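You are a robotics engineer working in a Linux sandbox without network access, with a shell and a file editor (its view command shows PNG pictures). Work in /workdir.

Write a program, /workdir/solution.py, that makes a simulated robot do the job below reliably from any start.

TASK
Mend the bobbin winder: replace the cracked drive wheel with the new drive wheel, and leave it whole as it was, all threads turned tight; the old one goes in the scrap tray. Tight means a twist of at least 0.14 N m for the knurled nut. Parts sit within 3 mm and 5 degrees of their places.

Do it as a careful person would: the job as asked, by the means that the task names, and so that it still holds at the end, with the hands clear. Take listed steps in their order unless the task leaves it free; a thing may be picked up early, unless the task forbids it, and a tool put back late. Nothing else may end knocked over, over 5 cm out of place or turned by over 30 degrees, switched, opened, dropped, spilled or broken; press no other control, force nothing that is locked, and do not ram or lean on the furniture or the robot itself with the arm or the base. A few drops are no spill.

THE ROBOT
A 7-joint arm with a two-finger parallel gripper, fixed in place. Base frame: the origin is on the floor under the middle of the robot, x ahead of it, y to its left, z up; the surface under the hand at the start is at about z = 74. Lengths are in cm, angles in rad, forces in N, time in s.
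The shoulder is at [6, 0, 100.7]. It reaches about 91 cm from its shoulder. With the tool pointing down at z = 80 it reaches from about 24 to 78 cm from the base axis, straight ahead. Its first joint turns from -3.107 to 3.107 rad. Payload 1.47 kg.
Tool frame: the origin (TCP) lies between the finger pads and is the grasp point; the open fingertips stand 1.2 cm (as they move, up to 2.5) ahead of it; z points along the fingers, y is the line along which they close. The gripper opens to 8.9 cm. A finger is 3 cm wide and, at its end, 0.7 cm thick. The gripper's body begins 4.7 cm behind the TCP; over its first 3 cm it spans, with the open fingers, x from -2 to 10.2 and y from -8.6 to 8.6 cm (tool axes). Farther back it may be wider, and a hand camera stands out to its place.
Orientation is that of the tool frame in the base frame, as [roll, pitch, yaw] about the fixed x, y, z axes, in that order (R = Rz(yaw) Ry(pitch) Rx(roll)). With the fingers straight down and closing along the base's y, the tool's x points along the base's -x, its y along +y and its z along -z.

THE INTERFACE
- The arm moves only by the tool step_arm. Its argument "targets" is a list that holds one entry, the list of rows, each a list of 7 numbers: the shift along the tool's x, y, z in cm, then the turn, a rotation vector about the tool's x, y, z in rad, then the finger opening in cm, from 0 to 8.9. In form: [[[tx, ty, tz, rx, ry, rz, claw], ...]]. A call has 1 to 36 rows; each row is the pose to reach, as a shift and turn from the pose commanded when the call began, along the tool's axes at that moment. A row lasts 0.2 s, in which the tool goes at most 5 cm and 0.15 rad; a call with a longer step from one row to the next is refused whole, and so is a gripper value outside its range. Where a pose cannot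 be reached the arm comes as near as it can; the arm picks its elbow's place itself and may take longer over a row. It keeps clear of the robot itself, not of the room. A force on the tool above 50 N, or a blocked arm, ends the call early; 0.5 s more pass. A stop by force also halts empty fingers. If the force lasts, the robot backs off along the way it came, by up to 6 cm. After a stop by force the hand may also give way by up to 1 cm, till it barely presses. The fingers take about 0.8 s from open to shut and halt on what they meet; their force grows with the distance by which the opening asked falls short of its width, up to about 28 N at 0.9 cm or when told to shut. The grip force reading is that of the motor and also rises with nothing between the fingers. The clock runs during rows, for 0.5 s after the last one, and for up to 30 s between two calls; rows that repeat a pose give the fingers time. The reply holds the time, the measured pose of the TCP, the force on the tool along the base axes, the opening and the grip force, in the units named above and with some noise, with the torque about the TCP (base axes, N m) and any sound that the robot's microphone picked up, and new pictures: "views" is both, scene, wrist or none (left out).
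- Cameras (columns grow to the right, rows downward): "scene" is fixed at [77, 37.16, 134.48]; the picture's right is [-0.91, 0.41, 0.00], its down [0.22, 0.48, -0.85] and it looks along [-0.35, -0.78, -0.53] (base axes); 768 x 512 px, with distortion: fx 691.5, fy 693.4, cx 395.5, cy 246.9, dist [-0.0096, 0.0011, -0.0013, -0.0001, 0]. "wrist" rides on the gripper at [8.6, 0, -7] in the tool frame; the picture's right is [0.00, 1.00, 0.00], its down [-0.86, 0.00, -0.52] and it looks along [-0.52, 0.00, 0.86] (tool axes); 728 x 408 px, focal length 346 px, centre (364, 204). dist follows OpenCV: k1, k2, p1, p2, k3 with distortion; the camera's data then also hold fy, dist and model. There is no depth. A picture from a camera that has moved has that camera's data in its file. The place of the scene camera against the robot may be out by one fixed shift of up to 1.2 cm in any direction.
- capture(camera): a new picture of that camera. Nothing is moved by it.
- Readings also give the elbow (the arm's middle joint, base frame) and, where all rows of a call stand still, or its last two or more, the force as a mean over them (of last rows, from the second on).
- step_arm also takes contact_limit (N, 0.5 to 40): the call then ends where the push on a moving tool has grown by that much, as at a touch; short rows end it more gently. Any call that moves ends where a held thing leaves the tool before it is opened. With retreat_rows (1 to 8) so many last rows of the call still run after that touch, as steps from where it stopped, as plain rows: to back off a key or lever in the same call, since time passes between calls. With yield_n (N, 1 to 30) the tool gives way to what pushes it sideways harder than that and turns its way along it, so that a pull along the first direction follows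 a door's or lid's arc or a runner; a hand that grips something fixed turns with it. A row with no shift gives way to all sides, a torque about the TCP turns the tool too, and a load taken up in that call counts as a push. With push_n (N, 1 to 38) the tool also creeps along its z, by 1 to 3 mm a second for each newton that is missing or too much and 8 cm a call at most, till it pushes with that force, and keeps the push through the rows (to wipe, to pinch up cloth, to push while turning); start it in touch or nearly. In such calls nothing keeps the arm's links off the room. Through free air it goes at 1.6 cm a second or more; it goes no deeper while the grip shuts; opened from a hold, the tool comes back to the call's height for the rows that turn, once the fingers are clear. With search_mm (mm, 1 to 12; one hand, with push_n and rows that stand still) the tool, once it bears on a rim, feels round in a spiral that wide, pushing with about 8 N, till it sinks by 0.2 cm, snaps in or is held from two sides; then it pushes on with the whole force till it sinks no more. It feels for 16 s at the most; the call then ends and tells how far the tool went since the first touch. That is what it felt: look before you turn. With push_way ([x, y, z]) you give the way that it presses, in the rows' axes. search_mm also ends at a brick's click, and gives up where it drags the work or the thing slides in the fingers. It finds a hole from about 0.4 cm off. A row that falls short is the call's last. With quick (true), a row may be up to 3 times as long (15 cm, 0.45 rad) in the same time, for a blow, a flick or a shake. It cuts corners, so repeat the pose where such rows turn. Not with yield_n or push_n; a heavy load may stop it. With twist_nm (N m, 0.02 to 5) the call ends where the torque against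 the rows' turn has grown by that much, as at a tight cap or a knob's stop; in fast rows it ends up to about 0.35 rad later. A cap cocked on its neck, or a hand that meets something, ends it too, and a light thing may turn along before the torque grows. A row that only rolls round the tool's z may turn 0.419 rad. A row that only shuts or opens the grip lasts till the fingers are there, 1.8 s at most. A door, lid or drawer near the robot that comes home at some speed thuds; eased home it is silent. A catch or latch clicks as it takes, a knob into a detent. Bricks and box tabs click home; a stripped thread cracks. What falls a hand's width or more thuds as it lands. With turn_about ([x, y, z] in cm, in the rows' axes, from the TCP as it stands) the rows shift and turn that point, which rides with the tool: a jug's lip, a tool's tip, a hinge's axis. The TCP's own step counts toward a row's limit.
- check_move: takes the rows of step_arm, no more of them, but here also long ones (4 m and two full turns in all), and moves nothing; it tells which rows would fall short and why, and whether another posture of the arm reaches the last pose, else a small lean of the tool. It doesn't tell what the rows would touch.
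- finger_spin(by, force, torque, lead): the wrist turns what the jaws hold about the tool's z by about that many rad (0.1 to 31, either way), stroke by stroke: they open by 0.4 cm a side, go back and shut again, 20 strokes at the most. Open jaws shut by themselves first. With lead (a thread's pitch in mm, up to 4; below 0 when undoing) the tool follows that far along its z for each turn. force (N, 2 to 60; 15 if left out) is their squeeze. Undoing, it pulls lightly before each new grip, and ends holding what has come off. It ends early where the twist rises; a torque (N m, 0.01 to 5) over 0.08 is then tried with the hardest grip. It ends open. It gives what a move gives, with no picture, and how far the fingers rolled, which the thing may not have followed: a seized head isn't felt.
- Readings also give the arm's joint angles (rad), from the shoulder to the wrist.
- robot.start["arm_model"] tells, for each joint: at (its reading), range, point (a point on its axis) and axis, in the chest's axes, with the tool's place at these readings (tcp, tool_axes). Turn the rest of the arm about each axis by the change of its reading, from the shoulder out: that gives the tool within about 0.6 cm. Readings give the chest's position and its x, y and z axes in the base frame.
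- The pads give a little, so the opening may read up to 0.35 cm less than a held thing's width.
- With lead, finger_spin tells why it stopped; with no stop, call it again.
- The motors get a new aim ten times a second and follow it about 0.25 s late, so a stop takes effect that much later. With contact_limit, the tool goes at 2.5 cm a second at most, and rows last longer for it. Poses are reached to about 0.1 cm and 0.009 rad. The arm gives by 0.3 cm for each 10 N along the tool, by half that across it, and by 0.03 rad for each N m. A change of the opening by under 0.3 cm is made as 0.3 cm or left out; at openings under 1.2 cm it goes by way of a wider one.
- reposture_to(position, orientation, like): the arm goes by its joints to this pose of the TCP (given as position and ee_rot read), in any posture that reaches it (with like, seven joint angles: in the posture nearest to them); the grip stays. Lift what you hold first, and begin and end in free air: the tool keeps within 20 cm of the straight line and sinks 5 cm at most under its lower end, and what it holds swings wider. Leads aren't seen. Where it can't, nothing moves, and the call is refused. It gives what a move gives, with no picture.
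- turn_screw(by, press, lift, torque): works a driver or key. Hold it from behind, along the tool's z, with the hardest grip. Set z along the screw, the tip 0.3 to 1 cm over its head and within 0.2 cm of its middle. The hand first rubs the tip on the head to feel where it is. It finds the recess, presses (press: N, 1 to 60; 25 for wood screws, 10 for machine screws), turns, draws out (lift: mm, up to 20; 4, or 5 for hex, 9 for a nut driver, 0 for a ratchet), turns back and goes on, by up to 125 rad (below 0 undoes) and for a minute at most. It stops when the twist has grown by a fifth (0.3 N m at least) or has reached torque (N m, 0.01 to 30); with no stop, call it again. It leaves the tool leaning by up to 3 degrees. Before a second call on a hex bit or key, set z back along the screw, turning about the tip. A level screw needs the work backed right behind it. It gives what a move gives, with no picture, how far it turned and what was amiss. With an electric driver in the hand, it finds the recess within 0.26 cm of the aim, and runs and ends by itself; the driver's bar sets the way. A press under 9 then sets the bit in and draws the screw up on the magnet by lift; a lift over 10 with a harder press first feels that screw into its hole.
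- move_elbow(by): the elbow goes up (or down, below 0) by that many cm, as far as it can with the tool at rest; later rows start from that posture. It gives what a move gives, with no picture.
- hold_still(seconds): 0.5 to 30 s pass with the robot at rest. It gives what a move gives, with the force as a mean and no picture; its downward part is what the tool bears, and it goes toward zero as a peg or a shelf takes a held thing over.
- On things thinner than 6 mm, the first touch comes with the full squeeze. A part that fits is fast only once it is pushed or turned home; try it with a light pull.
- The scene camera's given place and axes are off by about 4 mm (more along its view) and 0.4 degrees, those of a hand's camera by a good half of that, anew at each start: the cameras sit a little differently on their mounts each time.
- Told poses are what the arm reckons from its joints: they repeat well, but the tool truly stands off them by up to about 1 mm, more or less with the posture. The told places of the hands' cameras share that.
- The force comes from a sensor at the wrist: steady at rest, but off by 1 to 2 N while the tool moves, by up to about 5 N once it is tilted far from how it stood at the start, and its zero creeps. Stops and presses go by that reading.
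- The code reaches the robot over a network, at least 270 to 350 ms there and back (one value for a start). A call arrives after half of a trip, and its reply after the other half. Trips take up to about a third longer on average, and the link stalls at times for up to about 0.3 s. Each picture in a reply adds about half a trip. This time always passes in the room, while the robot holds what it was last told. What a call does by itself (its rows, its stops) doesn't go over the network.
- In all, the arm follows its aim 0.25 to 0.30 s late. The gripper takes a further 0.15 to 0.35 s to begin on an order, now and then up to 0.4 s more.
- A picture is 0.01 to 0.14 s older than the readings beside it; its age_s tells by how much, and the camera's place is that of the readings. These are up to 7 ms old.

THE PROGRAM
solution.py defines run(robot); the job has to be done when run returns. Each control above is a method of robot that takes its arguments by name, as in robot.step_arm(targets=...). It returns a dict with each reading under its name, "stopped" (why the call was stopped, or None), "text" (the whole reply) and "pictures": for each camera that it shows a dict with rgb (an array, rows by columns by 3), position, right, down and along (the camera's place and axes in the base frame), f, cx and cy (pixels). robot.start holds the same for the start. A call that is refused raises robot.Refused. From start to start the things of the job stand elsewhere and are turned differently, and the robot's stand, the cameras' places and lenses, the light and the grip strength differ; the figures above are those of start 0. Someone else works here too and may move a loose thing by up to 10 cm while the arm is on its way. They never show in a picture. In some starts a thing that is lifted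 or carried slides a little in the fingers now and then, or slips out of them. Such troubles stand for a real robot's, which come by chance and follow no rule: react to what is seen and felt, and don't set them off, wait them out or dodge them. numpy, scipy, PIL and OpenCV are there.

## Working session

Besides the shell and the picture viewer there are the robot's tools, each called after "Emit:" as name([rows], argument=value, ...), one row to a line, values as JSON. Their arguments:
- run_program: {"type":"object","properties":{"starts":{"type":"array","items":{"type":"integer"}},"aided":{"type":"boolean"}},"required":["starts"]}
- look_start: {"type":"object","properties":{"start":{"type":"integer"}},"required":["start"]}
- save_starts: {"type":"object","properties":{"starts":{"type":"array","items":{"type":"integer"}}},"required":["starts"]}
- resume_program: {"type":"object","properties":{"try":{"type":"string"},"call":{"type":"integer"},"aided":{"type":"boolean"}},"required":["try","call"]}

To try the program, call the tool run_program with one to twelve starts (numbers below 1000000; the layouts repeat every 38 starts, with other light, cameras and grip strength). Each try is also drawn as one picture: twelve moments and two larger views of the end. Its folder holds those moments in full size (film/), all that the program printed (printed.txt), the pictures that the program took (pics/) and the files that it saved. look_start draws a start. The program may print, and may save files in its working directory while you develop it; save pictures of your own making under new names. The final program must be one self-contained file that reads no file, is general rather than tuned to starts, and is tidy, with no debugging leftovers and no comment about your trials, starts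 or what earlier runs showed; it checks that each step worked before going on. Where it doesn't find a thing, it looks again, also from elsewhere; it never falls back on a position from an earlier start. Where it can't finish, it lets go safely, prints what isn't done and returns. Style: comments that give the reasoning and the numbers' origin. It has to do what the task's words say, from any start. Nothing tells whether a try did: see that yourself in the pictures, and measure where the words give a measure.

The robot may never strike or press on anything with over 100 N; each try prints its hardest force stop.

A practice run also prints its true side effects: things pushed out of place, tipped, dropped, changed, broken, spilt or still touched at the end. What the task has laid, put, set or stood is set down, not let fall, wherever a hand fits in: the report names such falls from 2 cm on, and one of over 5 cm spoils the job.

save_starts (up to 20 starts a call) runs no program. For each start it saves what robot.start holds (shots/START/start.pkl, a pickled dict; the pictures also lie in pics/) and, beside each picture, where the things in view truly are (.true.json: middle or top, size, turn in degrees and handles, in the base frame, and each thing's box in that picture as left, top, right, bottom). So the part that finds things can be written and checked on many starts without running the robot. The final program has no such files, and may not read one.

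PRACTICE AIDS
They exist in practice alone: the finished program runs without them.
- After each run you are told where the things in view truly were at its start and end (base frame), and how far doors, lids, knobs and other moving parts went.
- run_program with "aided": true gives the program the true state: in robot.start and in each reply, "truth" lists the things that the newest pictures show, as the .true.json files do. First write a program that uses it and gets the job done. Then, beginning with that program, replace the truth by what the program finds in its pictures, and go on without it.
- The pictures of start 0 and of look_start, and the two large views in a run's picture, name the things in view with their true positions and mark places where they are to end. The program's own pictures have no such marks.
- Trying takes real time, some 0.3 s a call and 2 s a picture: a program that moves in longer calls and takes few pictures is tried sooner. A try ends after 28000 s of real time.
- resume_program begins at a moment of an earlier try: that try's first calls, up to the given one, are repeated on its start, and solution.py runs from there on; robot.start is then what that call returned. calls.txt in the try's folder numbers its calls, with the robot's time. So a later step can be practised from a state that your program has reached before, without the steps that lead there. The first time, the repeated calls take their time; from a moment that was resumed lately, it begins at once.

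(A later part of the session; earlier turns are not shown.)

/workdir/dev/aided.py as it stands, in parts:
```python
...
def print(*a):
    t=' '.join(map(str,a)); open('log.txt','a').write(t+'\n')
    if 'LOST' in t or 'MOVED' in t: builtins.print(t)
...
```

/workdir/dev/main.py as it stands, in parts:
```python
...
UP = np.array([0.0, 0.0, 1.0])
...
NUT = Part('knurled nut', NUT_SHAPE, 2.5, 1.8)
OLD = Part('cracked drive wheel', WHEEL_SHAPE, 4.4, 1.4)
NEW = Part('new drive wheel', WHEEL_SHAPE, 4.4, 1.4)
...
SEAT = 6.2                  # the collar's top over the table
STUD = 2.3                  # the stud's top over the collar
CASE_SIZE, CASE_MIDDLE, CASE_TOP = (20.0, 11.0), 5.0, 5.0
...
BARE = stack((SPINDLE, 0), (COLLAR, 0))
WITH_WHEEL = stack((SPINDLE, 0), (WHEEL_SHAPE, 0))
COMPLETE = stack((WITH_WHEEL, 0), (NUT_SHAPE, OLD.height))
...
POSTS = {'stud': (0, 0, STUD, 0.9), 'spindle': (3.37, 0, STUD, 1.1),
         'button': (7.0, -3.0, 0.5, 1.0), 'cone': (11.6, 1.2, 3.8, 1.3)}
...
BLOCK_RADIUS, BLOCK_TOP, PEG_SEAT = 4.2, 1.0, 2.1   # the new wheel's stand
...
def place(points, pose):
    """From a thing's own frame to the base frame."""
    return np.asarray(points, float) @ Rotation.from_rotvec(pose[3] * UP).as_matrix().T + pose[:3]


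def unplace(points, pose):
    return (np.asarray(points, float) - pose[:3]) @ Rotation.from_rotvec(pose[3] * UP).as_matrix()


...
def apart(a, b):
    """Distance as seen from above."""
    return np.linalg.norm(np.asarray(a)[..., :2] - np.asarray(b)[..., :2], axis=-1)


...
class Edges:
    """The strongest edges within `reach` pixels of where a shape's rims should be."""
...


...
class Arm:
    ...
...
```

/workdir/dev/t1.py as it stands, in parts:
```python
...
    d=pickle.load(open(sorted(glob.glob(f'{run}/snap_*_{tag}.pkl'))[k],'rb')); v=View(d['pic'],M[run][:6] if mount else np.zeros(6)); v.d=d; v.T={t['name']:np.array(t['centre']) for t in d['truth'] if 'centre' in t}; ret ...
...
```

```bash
        offset = crest @ steps / crest.sum(axis=1)
        # The grain alone makes a contrast of up to about 0.5.
        good = (strength > 0.5) & (peak > 0) & (peak < len(steps) - 1) & view.shows(pixels)
        self.view, self.count = view, len(points)
        self.points, self.normals = points[good], normals[good]
        self.pixels = (pixels + offset[:, None] * normals)[good]
        self.weights = np.minimum(strength[good] / 2, 1)

    def misses(self, pose):
        return np.sum((self.view.project(place(self.points, pose)) - self.pixels) * self.normals, axis=1)

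    def agreement(self, pose):
        """The share of the rims that has an edge within a pixel."""
        return np.sum(abs(self.misses(pose)) < 1) / self.count


def robust_fit(residuals, start):
    """Least squares in which whatever is more than half a pixel off counts less."""
    return least_squares(residuals, start, loss='soft_l1', f_scale=0.5, max_nfev=30).x


def fit_pose(edge_sets, start, height, leeway):
    """The pose that suits the edges best; z is drawn to `height`, known to `leeway`."""
    def residuals(pose):
        priors = (pose - [*start[:2], height, start[3]]) / [10, 10, leeway, 0.1]
        return np.concatenate([e.misses(pose) * e.weights for e in edge_sets] + [priors / 2])
    return robust_fit(residuals, start)


def fit_mount(edge_sets, start, leeway):
    """Pose of a shape and error of the camera's mount, from views at several turns of the hand.

    The mount's error turns with the hand while the shape stays, which tells
    the two apart. It is known to be about 0.25 cm and 0.3 degrees.
    """
    prior, spread = np.r_[start, np.zeros(6)], [10, 10, leeway, 0.1] + [0.25] * 3 + [0.005] * 3

    def residuals(guess):
        for edges in edge_sets:
            edges.view.remount(guess[4:])
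        misses = [e.misses(guess[:4]) * e.weights for e in edge_sets]
        return np.concatenate(misses + [(guess - prior) / spread / 2])
    result = robust_fit(residuals, prior)
    residuals(result)
    return result[:4], result[4:]


Sighting = namedtuple('Sighting', 'pose quality edges')
SURE = 0.6                  # true fits agree on 0.7 to 1 of their rims, chance ones on under 0.5


def measure(view, shape, guess, reach, leeway=0.3):
    """Fit a shape that lies within `reach` of the guess, as seen from above."""
    guess = np.array(guess, float)
    points, _, normals = visible_rims(view, shape, guess)
    step = 1.5 * np.linalg.norm(view.eye - guess[:3]) / view.focal
    run = np.arange(-reach, reach + step, step)
    shifts = np.array([[x, y, 0] for x in run for y in run])
    pixels = view.project(place(points, guess) + shifts[:, None])
    pose = guess + np.r_[shifts[np.sqrt(view.contrast(pixels, normals)).mean(axis=1).argmax()], 0]
    for pixel_reach in (4, 3, 2):
        edges = Edges(view, shape, pose, pixel_reach)
        pose = fit_pose([edges], pose, guess[2], leeway)
    return Sighting(pose, edges.agreement(pose), edges)


def has_colours_of(part, view, pose):
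    """The nut is dark and grey; wheels have a pale hub in an orange (new) or brown tyre."""
    x, y, top = pose[:3] + part.height * UP
    red, blue, light = view.colour_at(circle(x, y, top, 0.85))
    if part is NUT:
        return -0.3 < red < -0.05 and blue > 0.05 and light < 0.1
    tyre_red, tyre_blue, tyre_light = view.colour_at(circle(x, y, top, 1.85))
    return blue + light > tyre_blue + tyre_light + 0.25 and (tyre_red > 0.12) == (part is NEW)


def candidates(view, part, z, table):
    """Places on the plane z with a spot like the part's top, the likeliest first."""
    cell = 0.2
    run = np.arange(-40, 40, cell)
    middle = view.on_plane(view.centre, z + part.height)
    grid = middle + np.dstack([*np.meshgrid(run, run), np.zeros((len(run), len(run)))])
    pixels = view.project(grid)
    # In blue light both tyres are dark and the hubs bright; the nut is dark anyway.
    plan = view.sample(view.colour[..., 1] + view.colour[..., 2], pixels)
    radius = np.hypot(*np.mgrid[-15:16, -15:16]) * cell
    bright, dark = ((radius > 2) & (radius < 3), radius < 1.1) if part is NUT else \
                   (radius < 1.3, (radius > 1.6) & (radius < 2.1))
    score = cv2.filter2D(plan, -1, bright / bright.sum() - dark / dark.sum())
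    score[~view.shows(pixels, 8) | (view.sample(view.leaflet(table), pixels) > 0)] = 0
    peaks = (score == cv2.dilate(score, np.ones((15, 15), np.uint8))) & (score > 0.15)
    return (grid[peaks] - part.height * UP)[np.argsort(-score[peaks])]


def part_in(view, part, table, ruled_out):
    """The best sighting of a part that lies flat on the table or on any of the things."""
    found = []
    for support in (0, PEG_SEAT, CASE_TOP, SEAT):
        for point in [p for p in candidates(view, part, table + support, table) if not ruled_out(p)][:6]:
            seen = measure(view, part.shape, np.r_[point, 0], 0.6, leeway=0.5)
            if seen.quality > SURE and has_colours_of(part, view, seen.pose) and not ruled_out(seen.pose):
                found.append(seen)
    return max(found, key=lambda seen: seen.quality, default=None)


# ---------------------------------------------------------------------- moving

SHOULDER = np.array([6.0, 0.0])
WRIST_RANGE = 2.6           # of the last joint; nearer its stops the elbow swings out
PAD_HALF_WIDTH = 1.5


def tip_reach(opening):
    """How far the fingertips stand ahead of the TCP: they swing on 5.5 cm links."""
    return np.sqrt(5.5 ** 2 - (opening / 2 - 0.9) ** 2) - 3.0


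def grip_height(part):
    """The TCP over a part's underside such that the shut fingertips stay 0.3 above that."""
    return tip_reach(part.width) + 0.3


def azimuth(point):
    return np.arctan2(*(point[:2] - SHOULDER)[::-1])


def wrist_angle(point, yaw):
    """About what the last joint reads with the fingers down over a point."""
    return wrapped(azimuth(point) - yaw)


def fingers_down(yaw):
    """Axes of the tool with its x, the camera's side, at the given heading."""
    return np.column_stack([level(yaw), -level(yaw + np.pi / 2), -UP])


def clearance(obstacles, tcp, yaw, opening):
    """Least gap between the hand, lowered to `tcp`, and the obstacles' top points."""
    x, y, z = unplace(obstacles, np.r_[tcp, yaw]).T
    half = opening / 2
    # Boxes (x from, x to, |y| from, |y| to, underside): fingertips, fingers, links, body.
    boxes = [(-PAD_HALF_WIDTH, PAD_HALF_WIDTH, half - 0.8, half + 0.7, -2.6),
             (-PAD_HALF_WIDTH, PAD_HALF_WIDTH, 0, half + 1.5, -0.5),
             (-2, 2, 0, half + 3.5, 1.5), (-2, 10.2, 0, 8.6, 4.2)]
    gaps = [np.maximum.reduce([x0 - x, x - x1, y0 - abs(y), abs(y) - y1])[z > underside]
            for x0, x1, y0, y1, underside in boxes]
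    return np.concatenate(gaps).min(initial=99)


class Arm:
    """Moves in base-frame terms. Rows count from the commanded pose, so that is tracked."""

    def __init__(self, robot):
        self.robot, self.opening, self.held = robot, 8.9, None
        self.read(robot.start)
        self.rebase()

    def read(self, reply):
        self.reply = reply
        self.at = np.array(reply['position'], float)
        self.axes = Rotation.from_euler('xyz', reply['ee_rot']).as_matrix()
        self.width = reply['grip_width']
        if self.held and self.width < self.held.width - 0.6:
            name, self.held = self.held.name, None
            self.rebase()
            raise Setback(f'the {name} slipped out of the fingers')
        return reply['stopped'] or ''

    def rebase(self):
        self.aim, self.aim_axes = self.at.copy(), self.axes.copy()

    @property
    def yaw(self):
        return np.arctan2(self.aim_axes[1, 0], self.aim_axes[0, 0])

    def rows(self, shift, turn, count, **limits):
        rows = [[*map(float, np.r_[shift, turn] * (k + 1) / count), float(self.opening)]
                for k in range(count)]
        return self.read(self.robot.step_arm(targets=[rows], **limits))

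    def roll(self, angle, step=0.35, **limits):
        stopped = self.rows(np.zeros(3), angle * UP, int(np.ceil(abs(angle) / step)), **limits)
        self.aim_axes = self.aim_axes @ Rotation.from_rotvec(angle * UP).as_matrix()
        if stopped:
            self.rebase()
        return stopped

    def turn(self, yaw):
        """Roll to a heading, the way round that keeps the last joint within its stops."""
        short = wrapped(self.yaw - yaw)
        ends_at = self.reply['joint angles'][6] + short
        angle = short + 2 * np.pi * np.round((wrist_angle(self.at, yaw) - ends_at) / (2 * np.pi))
        if abs(angle) > 0.3 and self.roll(angle):
            raise Setback('the hand met something as it turned')

    def move(self, target, yaw=None, step=3.0, touch=None):
        """Go straight to a point. With `touch` (N), stop on contact and say whether that came."""
        yaw = self.yaw if yaw is None else yaw
        way, axes = target - self.aim, fingers_down(yaw)
        turn = Rotation.from_matrix(self.aim_axes.T @ axes).as_rotvec()
        count = int(np.clip(np.ceil(max(np.linalg.norm(way) / step, np.linalg.norm(turn) / 0.12)), 1, 36))
        limits = {'contact_limit': touch} if touch else {}
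        stopped = self.rows(self.aim_axes.T @ way, turn, count, **limits)
        if touch and 'as much as was asked' in stopped:
            # The commanded pose stays on the line of the rows.
            share = np.clip((self.at - self.aim) @ way / max(way @ way, 1e-9), 0, 1)
            self.aim = self.aim + share * way
            self.aim_axes = self.aim_axes @ Rotation.from_rotvec(share * turn).as_matrix()
            return True
        if stopped or np.linalg.norm(self.at - target) > 1.0:
            self.rebase()
            raise Setback(stopped or 'the place is out of reach')
        self.aim, self.aim_axes = np.array(target, float), axes
        return False

    def to_height(self, z, **how):
        return self.move(np.r_[self.aim[:2], z], **how)

    def settle(self, target, yaw):
        """Go to a point and take out what the arm misses it by (it has 0.1 cm of play)."""
        for _ in range(3):
            self.move(target, yaw)
            lean = Rotation.from_matrix(self.axes.T @ self.aim_axes).magnitude()
            if np.linalg.norm(self.at - target) < 0.08 and lean < 0.008:
                return
            self.rebase()
        self.move(target, yaw)

    def jaws(self, opening):
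        self.opening = opening
        if opening > 0:
            self.held = None
        self.rows(np.zeros(3), np.zeros(3), 2)

    def call(self, control, **arguments):
        """Run one of the robot's own routines, after which it holds the pose it is in."""
        stopped = self.read(control(**arguments))
        self.rebase()
        return stopped

    def feel_in(self, force, radius_mm):
        """Press lightly and circle until the held part sinks onto what it should go over."""
        self.call(self.robot.step_arm, targets=[[[0.0] * 7] * 4], push_n=force, search_mm=radius_mm)

    def spin(self, angle, torque):
        """Turn the nut stroke by stroke, following its 1 mm thread. Gives the stop and the angle."""
        self.held = None
        stopped = self.call(self.robot.finger_spin, by=angle, force=15, torque=torque,
                            lead=float(np.sign(angle)))
        self.opening = self.width
        return stopped, abs(self.reply.get('fingers rolled', 0))


# --------------------------------------------------------------------- the job

class Job:
    def __init__(self, robot):
        self.robot, self.arm = robot, Arm(robot)
        self.table = 74.0                   # as told; corrected by touching the winder
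        self.mount = np.zeros(6)
        self.winder = self.tray = self.block = None
        self.state = COMPLETE               # what is on the stud
        self.leaflet = np.empty((0, 3))
        self.last_seen = {}
        self.nut_top = None

    def retry(self, step):
        """Run a step until it gets through without a setback."""
        for _ in range(TRIES):
            try:
                return step()
            except Setback as setback:
                print(f'Trying again: {setback}.')
                reason = str(setback)
                self.free_hand()
        raise Unfinished(reason)

    # ---- getting about

    def look(self):
        return View(self.robot.capture(camera='wrist')['pictures']['wrist'], self.mount)

    @property
    def work_yaw(self):
        """The fingers close across the winder, clear of the spindle."""
        heading = self.winder[3]
        return heading if abs(wrist_angle(self.winder, heading)) < WRIST_RANGE else heading + np.pi

    def travel(self, point, yaw, height=TRAVEL):
        """Go to a height over a point, passing above everything but the leaflet."""
        arm = self.arm
        goal = np.r_[point[:2], self.table + height]
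        cruise = max(arm.aim[2], goal[2], self.table + TRAVEL)
        if arm.aim[2] < cruise - 0.2:
            arm.to_height(cruise)
        # The camera swings out as the hand turns: do that at the end farther from the leaflet.
        here, there = (apart(self.leaflet, p).min(initial=99) for p in (arm.aim, goal))
        if here >= there:
            arm.turn(yaw)
        arm.move(np.r_[goal[:2], cruise])
        arm.turn(yaw)
        if cruise > goal[2] or abs(wrapped(arm.yaw - yaw)) > 1e-3:
            arm.move(goal, yaw)

    def overview(self, point):
        """Look at the surroundings of a point from high up, from the robot's side."""
        yaw = azimuth(point) - 2.5
        # The camera looks back at a slant, so the hand stands 14 cm off the point.
        goal = np.r_[point[:2], self.table + OVERVIEW] + 14 * level(yaw)
        self.arm.to_height(max(self.arm.aim[2], goal[2]))
        if not self.arm.held and self.arm.opening < 8.9:
            self.arm.jaws(8.9)
        # Going by the joints also brings the elbow up, wherever it was.
        like = [azimuth(goal), 0, 0, 1.6, 0, 1.4, wrist_angle(goal, yaw)]
        try:
            self.arm.call(self.robot.reposture_to, position=goal.tolist(),
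                          orientation=[np.pi, 0.0, float(wrapped(yaw))], like=[float(q) for q in like])
        except self.robot.Refused:
            pass                            # then the view from here has to do
        return self.look()

    def wider_views(self, point):
        """Overviews of a point, then from around it, since things hide behind one another."""
        for shift in (0 * UP, *(16 * level(azimuth(point) + k * np.pi / 2) for k in range(4))):
            yield self.overview(point[:3] + shift)

    def obstacles(self, but=None):
        """Top points of all that the hand has to keep off."""
        found = [self.leaflet, place(rectangle(CASE_MIDDLE, CASE_SIZE, CASE_TOP - SEAT), self.winder)]
        found += [place(circle(*post), self.winder) for post in POSTS.values()]
        if self.tray is not None:
            found.append(place(rectangle(0, TRAY_SIZE, TRAY_RIM), self.tray))
        if self.block is not None:
            found.append(circle(*self.block[:2], self.table + BLOCK_TOP, BLOCK_RADIUS))
        found += [circle(*at[:2], at[2] + part.height, part.width / 2)
                  for part, at in self.last_seen.items() if part != but]
        return np.vstack(found)

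    def roomiest(self, tcp, opening, yaws, but=None):
        """Of the given headings, one with room for the hand, as near the usual one as may be."""
        obstacles = self.obstacles(but)
        yaws = [yaw for yaw in yaws if abs(wrist_angle(tcp, yaw)) < WRIST_RANGE]
        usual = wrist_angle(tcp, self.work_yaw)
        return max(yaws, key=lambda yaw: min(clearance(obstacles, tcp, yaw, opening), 1.5)
                   - 0.15 * abs(wrist_angle(tcp, yaw) - usual))

    # ---- finding things

    def find_winder(self):
        """Find the winder from high up: where the fixed camera shows it, else all around."""
        hints = [case_in(View(self.robot.capture(camera='scene')['pictures']['scene']), self.table)]
        if self.winder is not None:
            hints.append(self.winder)
        ahead = azimuth(self.arm.at)
        hints += [np.r_[SHOULDER, 0] + 52 * level(ahead + turn) for turn in (0, 0.6, 1.2, -0.6, -1.2)]
        for case in hints:
            for _ in range(2):              # the second look is centred on what the first showed
                if case is not None:
                    view = self.overview(case)
                    case = case_in(view, self.table)
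                if case is not None and self.take_stock(view, case):
                    return view
        raise Unfinished('the winder is not to be seen')

    def take_stock(self, view, case):
        """Find which end of the case the stud is on, and note what stands around."""
        ends = [np.r_[case[:2] - CASE_MIDDLE * level(heading)[:2], self.table + SEAT, heading]
                for heading in (case[3], case[3] + np.pi)]
        seen = max((measure(view, self.state, end, 2.0) for end in ends), key=lambda s: s.quality)
        if seen.quality < SURE:
            return False
        self.winder = np.r_[seen.pose[:2], self.table + SEAT, seen.pose[3]]
        # The table that the leaflet covers or hides counts as taken, to any height.
        rows, columns = np.nonzero(view.leaflet(self.table)[::5, ::5])
        self.leaflet = view.on_plane(5.0 * np.c_[columns, rows], self.table) + 50 * UP
        tray, _ = tray_in(view, self.table)
        self.tray = self.tray if tray is None else tray
        return True

    def sight_winder(self):
        """Measure the stud from just above; the winder is not fixed and may have moved."""
        for _ in range(3):
            self.travel(self.winder, self.work_yaw)
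            view = self.look()
            seen = measure(view, self.state, self.winder, 1.2)
            if seen.quality > SURE:
                shift = apart(seen.pose, self.winder)
                self.winder = fit_pose([seen.edges], seen.pose, self.table + SEAT, 0.02)
                if shift < 0.6:
                    return view
            else:
                self.find_winder()
        raise Setback('the stud is not to be made out')

    def calibrate(self):
        """Learn how the wrist camera really sits, and the exact height of the winder."""
        self.sight_winder()
        edge_sets, way = [], np.sign(wrist_angle(self.winder, self.work_yaw))
        for quarter in (0, 1, 2):
            self.travel(self.winder, self.work_yaw + way * quarter * np.pi / 2, TRAVEL - 1)
            seen = measure(self.look(), COMPLETE, self.winder, 1.2)
            if seen.quality < SURE - 0.1:
                raise Setback('the nut is not to be made out')
            edge_sets.append(seen.edges)
        self.winder, self.mount = fit_mount(edge_sets, self.winder, 0.3)
        self.nut_top = self.feel_nut_top()
        self.winder[2] = self.nut_top - NUT.height - OLD.height
        self.winder, self.mount = fit_mount(edge_sets, self.winder, 0.01)
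        self.table = self.winder[2] - SEAT

    def feel_nut_top(self):
        """Touch the nut from above with nearly shut fingers."""
        arm, opening = self.arm, 1.2
        expected = self.winder[2] + OLD.height + NUT.height + tip_reach(opening)
        self.travel(self.winder, self.work_yaw, TRAVEL - 1)
        arm.jaws(opening)
        if not arm.to_height(expected - 1.0, step=0.1, touch=3):
            raise Setback('the nut is not there to touch')
        top = arm.at[2] - tip_reach(opening)
        arm.to_height(arm.aim[2] + 1.5)
        return top

    def spot(self, part, view):
        """A part's rough place in a view. The winder's black cone is no nut."""
        cone = place([*POSTS['cone'][:2], 0], self.winder)
        seen = part_in(view, part, self.table, lambda point: apart(point, cone) < 2.2)
        return None if seen is None else seen.pose

    def find(self, part):
        """Look for a part where it was last, then farther afield."""
        last = self.last_seen.get(part)
        if last is not None:
            self.travel(last, self.work_yaw, TRAVEL + 1)
            self.arm.jaws(8.9)
            pose = self.spot(part, self.look())
            if pose is not None:
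                self.last_seen[part] = pose
                return pose
        for view in self.wider_views(self.winder if last is None else last):
            pose = self.spot(part, view)
            if pose is not None:
                self.last_seen[part] = pose
                return pose
        raise Unfinished(f'the {part.name} is not to be seen')

    def on_stud(self, pose):
        return apart(pose, self.winder) < 0.5

    def in_tray(self, pose):
        return self.tray is not None and np.all(abs(unplace(pose[:3], self.tray)[:2]) < np.divide(TRAY_SIZE, 2))

    def hover_over_tray(self):
        """Stand over the tray's middle, lined up with its sides."""
        for _ in range(4):
            if self.tray is not None:
                tcp = self.tray[:3] + (TRAY_FLOOR + grip_height(OLD)) * UP
                sides = self.tray[3] + np.arange(4) * np.pi / 2
                self.travel(self.tray, self.roomiest(tcp, OLD.width + 0.8, sides, but=OLD), TRAVEL + 3)
                self.tray, whole = tray_in(self.look(), self.table)
                if whole and apart(self.tray, self.arm.aim) < 2.5:
                    return
            if self.tray is None:
                trays = (tray_in(view, self.table)[0] for view in self.wider_views(self.winder))
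                self.tray = next((tray for tray in trays if tray is not None), None)
        raise Unfinished('the scrap tray is not to be seen')

    def choose_parking(self, view):
        """A patch of bare table near the stud, as far as may be from everything else."""
        obstacles = self.obstacles()
        spots = [point for radius in (12, 15, 18, 22)
                 for point in circle(*self.winder[:2], self.table, radius, 36)]

        def bare(point):
            pixels = view.project(np.vstack([circle(*point, radius) for radius in (1.5, 3, 5)]))
            return view.shows(pixels).all() and view.sample(view.wood, pixels).mean() > 0.95

        # The arm reaches 24 to 78 cm from its base; keep well inside that.
        spots = [point for point in spots if 32 < apart(point, [0, 0]) < 68 and bare(point)]
        if not spots:
            raise Unfinished('there is no free place to put the nut')
        self.parking = max(spots, key=lambda point: min(apart(obstacles, point).min(), 8)
                           + 0.2 * min(apart(self.leaflet, point).min(initial=99), 25)
                           - 0.25 * apart(point, self.winder))

    # ---- handling parts

    def pick(self, part):
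        """Measure a part from two heights, take it by its sides and lift it."""
        arm, pose = self.arm, self.last_seen[part]
        opening = part.width + 1.8
        height = grip_height(part)
        if self.on_stud(pose):
            yaw = self.work_yaw
        else:
            yaws = self.work_yaw + np.arange(24) * np.pi / 12
            yaw = self.roomiest(pose[:3] + height * UP, opening, yaws, but=part)
        self.travel(pose, yaw)
        arm.jaws(opening)
        first = measure(self.look(), part.shape, pose, 2.0, leeway=1.0)
        if first.quality < SURE:
            raise Setback(f'the {part.name} is not where it was')
        if arm.move(first.pose[:3] + (height + 3.2) * UP, yaw, touch=5):
            raise Setback(f'something is in the way of the {part.name}')
        second = measure(self.look(), part.shape, first.pose, 0.5)
        if second.quality < SURE:
            raise Setback(f'the {part.name} is not where it was')
        pose = fit_pose([first.edges, second.edges], second.pose, second.pose[2], 1.0)
        self.last_seen[part] = pose
        arm.settle(pose[:3] + (height + 2.2) * UP, yaw)
        if arm.to_height(pose[2] + height, step=0.4, touch=5):
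            raise Setback(f'the fingers met something at the {part.name}')
        self.take_hold(part)

    def take_hold(self, part):
        arm = self.arm
        arm.jaws(0)
        if abs(arm.width - part.width) > 0.4:
            raise Setback(f'the fingers missed the {part.name}')
        arm.held = part
        del self.last_seen[part]
        # Slowly at first: the part may have to slide off a stud or peg.
        arm.to_height(arm.aim[2] + 2.8, step=0.4)

    def in_hand(self, view=None):
        """Where the held part is now, by sight: it may have slid in the fingers."""
        part, view = self.arm.held, view or self.look()
        tries = [measure(view, part.shape, np.r_[self.arm.at - (grip_height(part) + sag) * UP, 0], 0.4)
                 for sag in (0, 0.5, 1.0)]
        seen = max(tries, key=lambda s: s.quality)
        if seen.quality < SURE:
            raise Setback(f'the {part.name} sits askew in the fingers')
        return seen.pose[:3]

    def set_down(self, support):
        """Lower the held part until it bears on something at about that height; let go."""
        arm, part = self.arm, self.arm.held
        rest = support + grip_height(part)
        touched = arm.to_height(rest + 1.5, touch=4) or arm.to_height(rest - 0.8, step=0.15, touch=3)
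        if not touched or arm.at[2] > rest + 1.6:
            raise Setback(f'the {part.name} found no place to stand')
        self.last_seen[part] = np.r_[arm.at[:2], support, 0]
        arm.jaws(part.width + 0.9)
        arm.to_height(self.table + TRAVEL)

    def park(self):
        """Put the held part on the free patch of table."""
        part = self.arm.held
        if any(apart(at, self.parking) < 7 for at in self.last_seen.values()):
            self.choose_parking(self.overview(self.winder))
        yaws = self.work_yaw + np.arange(24) * np.pi / 12
        tcp = self.parking + grip_height(part) * UP
        self.travel(self.parking, self.roomiest(tcp, part.width + 1.8, yaws))
        self.set_down(self.table)

    def free_hand(self):
        """After a setback: put down whatever is held, and rise clear."""
        arm = self.arm
        for _ in range(2):
            try:
                if arm.held:
                    self.park()
                arm.jaws(max(arm.width + 0.9, 3.4) if arm.opening == 0 else arm.opening)
                arm.to_height(max(arm.aim[2], self.table + TRAVEL))
                return
            except Setback:
                if arm.held:
                    self.choose_parking(self.overview(self.winder))

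    def straddle_nut(self, underside):
        """Stand with open fingers on either side of the nut, exactly on the stud's axis."""
        arm, tcp = self.arm, np.r_[self.winder[:2], underside + grip_height(NUT)]
        arm.jaws(NUT.width + 1.3)
        arm.turn(self.work_yaw)
        if arm.aim[2] > tcp[2] + 1:
            arm.settle(tcp + 2.2 * UP, self.work_yaw)
            if arm.move(tcp, step=0.4, touch=5):
                raise Setback('the fingers met something at the nut')
        arm.settle(tcp, self.work_yaw)

    # ---- the steps

    def survey(self):
        view = self.find_winder()
        self.block = self.spot(NEW, view)
        if self.block is not None:
            self.last_seen[NEW] = self.block
        self.choose_parking(view)
        self.calibrate()

    def unscrew_nut(self):
        """Spin the nut off its stud (about six turns) and end up holding it."""
        self.sight_winder()
        underside, torque = self.winder[2] + OLD.height, 0.6
        for _ in range(8):
            self.straddle_nut(underside)
            stopped, angle = self.arm.spin(-31.0, torque)
            underside = min(underside + 0.1 * angle / (2 * np.pi), self.winder[2] + STUD)
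            if 'come off' in stopped:
                self.state = WITH_WHEEL
                self.last_seen[NUT] = np.r_[self.winder[:2], underside, 0]
                return self.take_hold(NUT)
            if stopped:
                torque = 1.2
        raise Setback('the nut does not come off')

    def remove_nut(self):
        """Take the nut off and leave it on the table, out of the way."""
        if self.state is COMPLETE:
            self.unscrew_nut()
            self.park()
        pose = self.find(NUT)
        if pose[2] > self.table + 1.5 or self.in_tray(pose):
            self.pick(NUT)
            self.park()

    def scrap_old_wheel(self):
        if self.state is WITH_WHEEL:
            self.sight_winder()
            self.last_seen[OLD] = self.winder.copy()
        elif self.in_tray(self.find(OLD)):
            return
        self.pick(OLD)
        self.state = BARE
        self.hover_over_tray()
        self.arm.move(np.r_[self.tray[:2], self.arm.aim[2]])
        self.set_down(self.table + TRAY_FLOOR)
        self.hover_over_tray()
        if not self.in_tray(self.find(OLD)):
            raise Setback('the cracked wheel is not in the tray')

    def line_up(self, height):
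        """Bring the held part over the stud, its underside at that height over the collar."""
        arm = self.arm
        at = self.in_hand(self.sight_winder())
        for _ in range(3):
            arm.move(arm.aim + self.winder[:3] + height * UP - at)
            at = self.in_hand()
            if apart(at, self.winder) < 0.05:
                break
        return at

    def fit_new_wheel(self):
        arm = self.arm
        self.find(NEW)
        self.pick(NEW)
        at = self.line_up(STUD + 0.8)
        arm.to_height(arm.aim[2] + self.winder[2] - at[2] - 0.5, step=0.12, touch=6)
        for _ in range(3):
            if self.in_hand()[2] < self.winder[2] + 0.25:
                break
            arm.feel_in(10, 4)
        else:
            raise Setback('the new wheel does not go down on the stud')
        arm.jaws(NEW.width + 1.4)
        self.state = WITH_WHEEL
        view = self.sight_winder()
        seen = measure(view, WHEEL_SHAPE, self.winder, 0.3)
        if not has_colours_of(NEW, view, seen.pose) or abs(seen.pose[2] - self.winder[2]) > 0.25:
            self.last_seen[NEW] = seen.pose
            raise Setback('the new wheel is not seated')

    def fit_nut(self):
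        arm = self.arm
        self.find(NUT)
        self.pick(NUT)
        at = self.line_up(STUD + 0.8)
        if not arm.to_height(arm.aim[2] + self.winder[2] + OLD.height - at[2], step=0.1, touch=4):
            raise Setback('the nut did not meet the stud')
        underside = self.in_hand()[2]
        self.state = COMPLETE
        for _ in range(6):
            self.straddle_nut(underside)
            stopped, angle = arm.spin(31.0, 0.25)
            underside = max(underside - 0.1 * angle / (2 * np.pi), self.winder[2] + OLD.height)
            if stopped:
                break
        arm.to_height(self.table + TRAVEL - 1)
        if abs(self.feel_nut_top() - self.nut_top) > 0.15:
            raise Setback('the nut is not down on the wheel')


def run(robot):
    job = Job(robot)
    steps = [('finding the winder', job.survey), ('taking the nut off', job.remove_nut),
             ('scrapping the cracked wheel', job.scrap_old_wheel),
             ('fitting the new wheel', job.fit_new_wheel), ('tightening the nut', job.fit_nut)]
    for index, (_, step) in enumerate(steps):
        try:
            job.retry(step)
        except Unfinished as reason:
            job.free_hand()
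            print(f'Stopped, as {reason}. Not done: ' + ', '.join(name for name, _ in steps[index:]) + '.')
            return
    job.free_hand()
    print('The new wheel is on, the nut is tight and the cracked wheel is in the scrap tray.')
E
sed -i 's/^Part = namedtuple.*/Part = namedtuple("Part", "name shape width height")/' dev/main.py
python - <<'E'
import re
s=open('/workdir/dev/main.py').read()
s=s.replace('Part = namedtuple("Part", "name shape width height")',"Part = namedtuple('Part', 'name shape width height')")
# shapes hashable
s=s.replace("""    return Shape([(x, z + h, r, side) for shape, h in layers for x, z, r, side in shape.rims],
                 [(x, lo + h, hi + h, r) for shape, h in layers for x, lo, hi, r in shape.solids])""","""    return Shape(tuple((x, z + h, r, side) for s, h in layers for x, z, r, side in s.rims),
                 tuple((x, lo + h, hi + h, r) for s, h in layers for x, lo, hi, r in s.solids))""")
s=s.replace("""Shape([(0, 1.4, 1.51, WHOLE), (0, 1.18, 2.18, FAR), (0, 0.18, 2.18, NEAR)],
                    [(0, 0, 1.4, 2.2)])""","""Shape(((0, 1.4, 1.51, WHOLE), (0, 1.18, 2.18, FAR), (0, 0.18, 2.18, NEAR)),
                    ((0, 0, 1.4, 2.2),))""")
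s=s.replace("Shape([(0, 1.69, 1.19, FAR), (0, 0.08, 1.27, NEAR)], [(0, 0, 1.8, 1.27)])","Shape(((0, 1.69, 1.19, FAR), (0, 0.08, 1.27, NEAR)), ((0, 0, 1.8, 1.27),))")
s=s.replace("Shape([(3.37, 1.1, 1.1, WHOLE)], [(3.37, -1.0, 1.1, 1.1), (3.37, 1.1, STUD, 0.32)])","Shape(((3.37, 1.1, 1.1, WHOLE),), ((3.37, -1.0, 1.1, 1.1), (3.37, 1.1, STUD, 0.32)))")
s=s.replace("Shape([(0, 0, 0.9, WHOLE)], [(0, 0, STUD, 0.32)])","Shape(((0, 0, 0.9, WHOLE),), ((0, 0, STUD, 0.32),))")
open('/workdir/dev/main.py','w').write(s)
E
cat > dev/t1.py <<'E'
import sys; sys.path.insert(0,'dev')
from main import *
import pickle,glob,json,time
np.set_printoptions(linewidth=220,suppress=True,precision=2)
M=pickle.load(open('dev/mounts.pkl','rb')); RUNS=sorted(M)
def load(run,tag,k=0,mount=True):
    d=pickle.load(open(sorted(glob.glob(f'{run}/snap_*_{tag}.pkl'))[k],'rb')); v=View(d['pic'],M[run][:6] if mount else np.zeros(6)); v.d=d; v.T={t['name']:np.array(t['centre']) for t in d['truth'] if 'centre' in t}; return v
if __name__=='__main__':
  e=[]
  for n in range(38):
    st=pickle.load(open(f'shots/{n}/start.pkl','rb')); T={}
    for c in ('scene','wrist'):
        j=json.load(open(f'shots/{n}/pics/000_{c}.true.json')); T.update({t['name']:t for t in (j if isinstance(j,list) else j['things'])})
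    c=case_in(View(st['pictures']['scene']),74)
    t=np.array(T['knurled nut']['centre'][:2])-3.54 if 'knurled nut' in T else np.zeros(2)
    e.append(None if c is None else round(float(apart(c,t)),1))
  print(e)
  for run in RUNS:
    v=load(run,'overview',mount=False); t0=time.time(); c=case_in(v,74); 
    ends=[np.r_[c[:2]-5*level(h)[:2],80.2,h] for h in (c[3],c[3]+np.pi)]; s=sorted([measure(v,COMPLETE,e,2.0) for e in ends],key=lambda s:-s.quality)
    tr,whole=tray_in(v,74); p=part_in(v,NEW,74,lambda p:False); nut=part_in(v,NUT,74,lambda p:False); old=part_in(v,OLD,74,lambda p:False)
    print(run[-7:],c[:2]-v.T['bobbin winder'][:2],s[0].pose[:3]-v.T['knurled nut']+2.3*UP,np.degrees(wrapped(s[0].pose[3])).round(),np.array([x.quality for x in s]),'tray',tr[:2]-v.T['scrap tray'][:2],whole,'new',p and (p.pose[:3]-v.T['new drive wheel']+.7*UP,round(p.quality,2)),'nut',nut and (unplace(nut.pose[:3],s[0].pose),round(nut.quality,2)),old and (unplace(old.pose[:3],s[0].pose),round(old.quality,2)),round(time.time()-t0,1))
E
python dev/t1.py 2>&1 | sed 's/array//g; s/np.float64//g'
```

```text
[1.6, 2.3, 1.6, 1.2, 1.9, 3.5, 4.6, 1.6, 1.2, 1.3, 2.7, 2.8, 3.6, 2.1, 0.6, 0.7, 1.5, 2.9, 0.8, 2.3, 0.7, 2.1, 2.6, 1.7, 1.7, 1.0, 2.3, 1.5, 1.0, 1.7, 2.7, None, 2.8, 0.5, 1.0, 2.1, 0.6, 1.2]
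_start1 [-0.14 -0.06] [ 0.43 -0.21 -0.49] -137.0 [0.68 0.24] tray [0.04 0.84] True new None nut (([-0.45,  0.28,  0.69]), (0.92)) None 1.1
start24 [-0.34 -0.08] [-0.08 -0.21  0.12] -136.0 [0.77 0.21] tray [-0.21 -0.07] True new (([ 1.89,  0.53, -2.38]), (0.61)) nut (([-0.28,  0.2 ,  0.94]), (0.92)) None 1.1
start30 [-0.45  0.2 ] [-0.1   0.1  -0.12] -136.0 [0.68 0.23] tray [-0.42  0.44] True new (([-0.6 , -0.01,  0.9 ]), (0.89)) nut (([-0.61,  0.43,  0.4 ]), (0.91)) (([ -2.13,   5.35, -12.79]), (0.63)) 1.0
_start5 [-0.16 -0.07] [ 0.17 -0.09 -0.12] -137.0 [0.69 0.25] tray [-0.08  0.1 ] True new None nut (([-0.44,  0.29,  0.68]), (0.92)) (([ -2.37,   5.67, -13.32]), (0.6)) 1.1
_start7 [-0.54  0.22] [-0.42  0.07  0.13] -136.0 [0.73 0.18] tray [-0.69  0.45] True new None nut (([-0.17,  0.09,  1.14]), (0.91)) (([ -2.54,   5.89, -13.91]), (0.66)) 1.1
_start8 [-0.22  0.18] [ 0.34  0.12 -0.53] -136.0 [0.68 0.23] tray [-0.15  0.72] True new (([-0.56, -0.13,  0.38]), (0.65)) nut (([11.55,  2.04, -2.7 ]), (0.87)) (([ -2.44,   5.68, -13.41]), (0.62)) 1.2
start40 [-0.25 -0.34] [ 0.34 -0.31 -0.34] -137.0 [0.65 0.23] tray [-0.36 -0.1 ] True new (([-4.57, -3.33,  7.68]), (0.65)) nut (([11.71,  2.16, -2.64]), (0.87)) (([ -1.8 ,   5.15, -12.11]), (0.62)) 1.1
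start42 [-0.64 -0.1 ] [-0.03 -0.16 -0.47] -136.0 [0.72 0.23] tray [-0.6   0.51] True new (([-0.4 , -0.26,  0.24]), (0.88)) nut (([-0.43,  0.3 ,  0.7 ]), (0.92)) None 1.2
start47 [-0.33  0.24] [-0.12  0.13  0.04] -136.0 [0.68 0.19] tray [-0.35  0.3 ] True new (([-0.61,  0.03,  0.99]), (0.89)) nut (([11.58,  2.02, -2.69]), (0.81)) None 1.1
start50 [-0.05 -0.29] [ 0.97 -0.3  -0.92] -138.0 [0.61 0.24] tray [ 0.4  -0.06] True new None nut (([-0.44,  0.24,  0.72]), (0.91)) (([ -1.75,   5.06, -11.83]), (0.62)) 1.0
start54 [-0.13  0.34] [ 0.27  0.18 -0.3 ] -137.0 [0.67 0.19] tray [-0.08  0.41] True new None nut (([11.56,  2.13, -2.77]), (0.85)) (([-2.37, -6.41,  6.75]), (0.66)) 1.2
start55 [-0.29  0.3 ] [ 0.32  0.29 -0.52] -136.0 [0.68 0.24] tray [-0.05  0.41] True new (([-0.26,  0.05,  0.49]), (0.83)) nut (([-0.35,  0.19,  0.87]), (0.92)) None 1.1
start56 [-0.39  0.11] [-0.08  0.02 -0.14] -136.0 [0.67 0.24] tray [-0.27  0.09] True new (([-2.32, -1.27,  3.38]), (0.83)) nut (([-0.39,  0.24,  0.79]), (0.92)) (([ -1.96, -12.31,   5.87]), (0.79)) 1.3
start58 [-0.67  0.13] [ 0.19  0.09 -0.95] -136.0 [0.68 0.17] tray [0.69 0.6 ] False new None nut (([-0.61,  0.42,  0.37]), (0.92)) (([ -2.26,   5.46, -13.21]), (0.65)) 1.1
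start72 [-0.18  0.3 ] [ 0.06  0.13 -0.08] -136.0 [0.75 0.17] tray [-0.13  0.52] True new (([-7.34, -1.27,  7.96]), (0.65)) nut (([11.77,  1.39, -1.33]), (0.75)) (([ -2.25,   5.55, -13.01]), (0.62)) 1.2
start74 [-0.53 -0.04] [ 0.11 -0.1  -0.51] -137.0 [0.69 0.25] tray [0.11 0.1 ] True new None nut (([-0.4 ,  0.26,  0.76]), (0.92)) (([ -2.37,   5.58, -13.26]), (0.63)) 1.2
```

```bash
cd /workdir; python - <<'E'
s=open('dev/main.py').read()
s=s.replace("""    for pixel_reach in (4, 3, 2):
        edges = Edges(view, shape, pose, pixel_reach)
""","""    for slack in (0.16, 0.12, 0.08):        # cm; well under the gap between two rims
        edges = Edges(view, shape, pose, max(1.5, round(slack / pixel)))
""")
s=s.replace("""    step = 1.5 * np.linalg.norm(view.eye - guess[:3]) / view.focal
    run = np.arange(-reach, reach + step, step)
""","""    pixel = np.linalg.norm(view.eye - guess[:3]) / view.focal
    step = max(pixel, 0.06)
    run = np.arange(-reach, reach + step, step)
""")
s=s.replace('''def part_in(view, part, table, ruled_out):
    """The best sighting of a part that lies flat on the table or on any of the things."""
    found = []
    for support in (0, PEG_SEAT, CASE_TOP, SEAT):
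        for point in [p for p in candidates(view, part, table + support, table) if not ruled_out(p)][:6]:
            seen = measure(view, part.shape, np.r_[point, 0], 0.6, leeway=0.5)
            if seen.quality > SURE and has_colours_of(part, view, seen.pose) and not ruled_out(seen.pose):
                found.append(seen)
    return max(found, key=lambda seen: seen.quality, default=None)
''','''def part_in(view, part, winder):
    """The best sighting of a part that lies flat on the table or on one of the things."""
    table = winder[2] - SEAT

    def can_lie(point, support):
        local = unplace(point[:3], winder)
        if apart(local, POSTS['cone']) < 2.2:           # its black foot looks like the nut
            return False
        if support >= SEAT:
            return apart(local, POSTS['stud']) < 1.0
        over_case = np.all(abs(local[:2] - [CASE_MIDDLE, 0]) < np.divide(CASE_SIZE, 2))
        return over_case == (support == CASE_TOP) and apart(local, POSTS['stud']) > 1.8

    found = []
    others = (BLOCK_TOP, SEAT + OLD.height, SEAT + STUD) if part is NUT else (PEG_SEAT, SEAT, SEAT + 1.2)
    for support in (0, CASE_TOP, *others):
        points = [p for p in candidates(view, part, table + support, table) if can_lie(p, support)]
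        for point in points[:6]:
            seen = measure(view, part.shape, np.r_[point, 0], 0.6, leeway=0.05)
            if seen.quality > SURE and has_colours_of(part, view, seen.pose) and can_lie(seen.pose, support):
                found.append(seen)
    return max(found, key=lambda seen: seen.quality, default=None)
''')
s=s.replace('''        """A part's rough place in a view. The winder's black cone is no nut."""
        cone = place([*POSTS['cone'][:2], 0], self.winder)
        seen = part_in(view, part, self.table, lambda point: apart(point, cone) < 2.2)
''','''        seen = part_in(view, part, self.winder)
''')
s=s.replace("seen = max((measure(view, self.state, end, 2.0) for end in ends), key=lambda s: s.quality)","seen = max((measure(view, self.state, end, 2.0, leeway=0.05) for end in ends), key=lambda s: s.quality)")
open('dev/main.py','w').write(s)
s=open('dev/t1.py').read()
s=s.replace("measure(v,COMPLETE,e,2.0)","measure(v,COMPLETE,e,2.0,0.05)").replace("74,lambda p:False)","s[0].pose)")
open('dev/t1.py','w').write(s)
E
python dev/t1.py 2>&1 | sed 's/array//g; s/np.float64//g'
cat > dev/t2.py <<'E'
from t1 import *
nm={NUT:'knurled nut',OLD:'cracked drive wheel',NEW:'new drive wheel'}
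import collections
R=collections.defaultdict(list)
for run in RUNS:
    y=M[run]; n=load(run,'cal0').T['knurled nut']; W=np.array([n[0]+y[6],n[1]+y[7],80.2,np.radians(225)])
    for tag,part in [('parked',NUT),('nut88',NUT),('nut80',NUT),('left_tray',OLD),('new90',NEW),('new82',NEW),('seated',NEW),('old88',OLD),('end',NUT),('lost2',NUT),('left_tray',NUT)]:
        try: v=load(run,tag)
        except IndexError: continue
        s=part_in(v,part,W); t=v.T[nm[part]]-part.height/2*UP
        R[tag,part.name].append(np.r_[s.pose[:3]-t-[y[6],y[7],0],s.quality] if s else [9,9,9,0])
    for tag,part in [('new90',OLD),('nut88',OLD),('left_tray',NEW),('stud86',NUT),('new_up',NUT),('old_tray',NEW)]:
        try: v=load(run,tag)
        except IndexError: continue
        s=part_in(v,part,W); t=v.T[nm[part]]-part.height/2*UP
        if s and np.linalg.norm(s.pose[:3]-t)>1.2: print('FALSE',run,tag,part.name,unplace(s.pose[:3],W),s.quality)
    for tag,part in [('nut_off',NUT),('nut_over',NUT),('nut_low',NUT),('nut_grip',NUT),('nut_over2',NUT),('nut_touch',NUT),('old_up',OLD),('new_up',NEW),('new_over',NEW),('new_856',NEW),('new_in',NEW)]:
        try: v=load(run,tag)
        except IndexError: continue
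        s=max([measure(v,part.shape,np.r_[v.d['p']-(grip_height(part)+sag)*UP,0],0.4) for sag in (0,.5,1)],key=lambda s:s.quality); t=v.T[nm[part]]-part.height/2*UP
        d=s.pose[:3]-t-[y[6],y[7],0]; R['H '+tag,part.name].append(np.r_[unplace(d,np.r_[0,0,0,W[3]]),s.quality])
    for tag,sh in [('stud86',BARE),('new_over',BARE),('nut_over2',WITH_WHEEL),('seated',WITH_WHEEL),('cal0',COMPLETE),('cal90',COMPLETE),('cal180',COMPLETE),('end',COMPLETE)]:
        try: v=load(run,tag)
        except IndexError: continue
        s=measure(v,sh,W+[.4,-.5,0,.02],1.2); R['W '+tag,''].append(np.r_[s.pose[:3]-W[:3],s.quality])
for k,a in R.items():
    a=np.array(a); ok=a[:,3]>0; print(k,len(a),'miss',(~ok).sum(),*( ['mean',a[ok].mean(0),'sd',a[ok].std(0),'max',abs(a[ok,:3]).max(0),'minq',a[ok,3].min().round(2)] if ok.any() else []))
E
cd /workdir; PYTHONPATH=dev python dev/t2.py
```

```text
[1.6, 2.3, 1.6, 1.2, 1.9, 3.5, 4.6, 1.6, 1.2, 1.3, 2.7, 2.8, 3.6, 2.1, 0.6, 0.7, 1.5, 2.9, 0.8, 2.3, 0.7, 2.1, 2.6, 1.7, 1.7, 1.0, 2.3, 1.5, 1.0, 1.7, 2.7, None, 2.8, 0.5, 1.0, 2.1, 0.6, 1.2]
_start1 [-0.14 -0.06] [ 0.01 -0.17  0.01] -136.0 [0.92 0.19] tray [0.04 0.84] True new (([-0.01, -0.24,  0.23]), (0.73)) nut None None 0.9
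start24 [-0.34 -0.08] [-0.07 -0.19  0.09] -135.0 [0.78 0.21] tray [-0.21 -0.07] True new (([-0.14, -0.19,  0.11]), (0.82)) nut None None 0.9
start30 [-0.45  0.2 ] [-0.29  0.13  0.07] -135.0 [0.93 0.2 ] tray [-0.42  0.44] True new (([-0.43,  0.1 ,  0.52]), (0.93)) nut None None 1.0
_start5 [-0.16 -0.07] [-0.   -0.06  0.05] -136.0 [0.85 0.21] tray [-0.08  0.1 ] True new (([-0.08, -0.13,  0.17]), (0.76)) nut (([-0.01, -0.28,  1.41]), (0.68)) None 0.9
_start7 [-0.54  0.22] [-0.42  0.09  0.1 ] -136.0 [0.78 0.17] tray [-0.69  0.45] True new (([-0.35,  0.12,  0.12]), (0.83)) nut None None 0.9
_start8 [-0.22  0.18] [ 0.    0.14 -0.07] -135.0 [0.85 0.2 ] tray [-0.15  0.72] True new (([-0.05,  0.06, -0.05]), (0.84)) nut None None 0.9
start40 [-0.25 -0.34] [-0.14 -0.27  0.21] -135.0 [0.86 0.17] tray [-0.36 -0.1 ] True new (([-0.29, -0.39,  0.44]), (0.79)) nut (([-25.62,  -7.13,  -5.2 ]), (0.61)) None 0.9
start42 [-0.64 -0.1 ] [-0.3  -0.15 -0.09] -136.0 [0.81 0.2 ] tray [-0.6   0.51] True new (([-0.29, -0.18, -0.03]), (0.94)) nut None None 0.9
start47 [-0.33  0.24] [-0.21  0.15  0.13] -135.0 [0.8  0.22] tray [-0.35  0.3 ] True new (([-0.45,  0.12,  0.61]), (0.94)) nut None None 0.9
start50 [-0.05 -0.29] [ 0.18 -0.27  0.03] -135.0 [0.82 0.19] tray [ 0.4  -0.06] True new (([-0.09, -0.55,  0.48]), (0.7)) nut None None 1.0
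start54 [-0.13  0.34] [-0.02  0.21  0.02] -135.0 [0.89 0.2 ] tray [-0.08  0.41] True new (([-0.07,  0.22,  0.19]), (0.78)) nut None None 0.9
start55 [-0.29  0.3 ] [-0.1   0.32  0.  ] -135.0 [0.89 0.19] tray [-0.05  0.41] True new (([-0.11,  0.15,  0.13]), (0.87)) nut None None 0.9
start56 [-0.39  0.11] [-0.26  0.05  0.05] -135.0 [0.87 0.21] tray [-0.27  0.09] True new (([-0.41,  0.07,  0.17]), (0.83)) nut None None 1.0
start58 [-0.67  0.13] [-0.35  0.12 -0.25] -135.0 [0.9  0.21] tray [0.69 0.6 ] False new (([-0.58,  0.06, -0.24]), (0.79)) nut None None 0.9
start72 [-0.18  0.3 ] [-0.02  0.14  0.01] -136.0 [0.89 0.2 ] tray [-0.13  0.52] True new (([-0.01,  0.15,  0.05]), (0.79)) nut None None 0.9
start74 [-0.53 -0.04] [-0.24 -0.08 -0.05] -136.0 [0.89 0.2 ] tray [0.11 0.1 ] True new (([-0.35, -0.2 , -0.02]), (0.76)) nut None None 0.9Traceback (most recent call last):
  File "/workdir/dev/t2.py", line 1, in <module>
    from t1 import *
  File "/workdir/dev/t1.py", line 2, in <module>
    from main import *
  File "/workdir/dev/main.py", line 13, in <module>
    import cv2
ModuleNotFoundError: No module named 'cv2'
```

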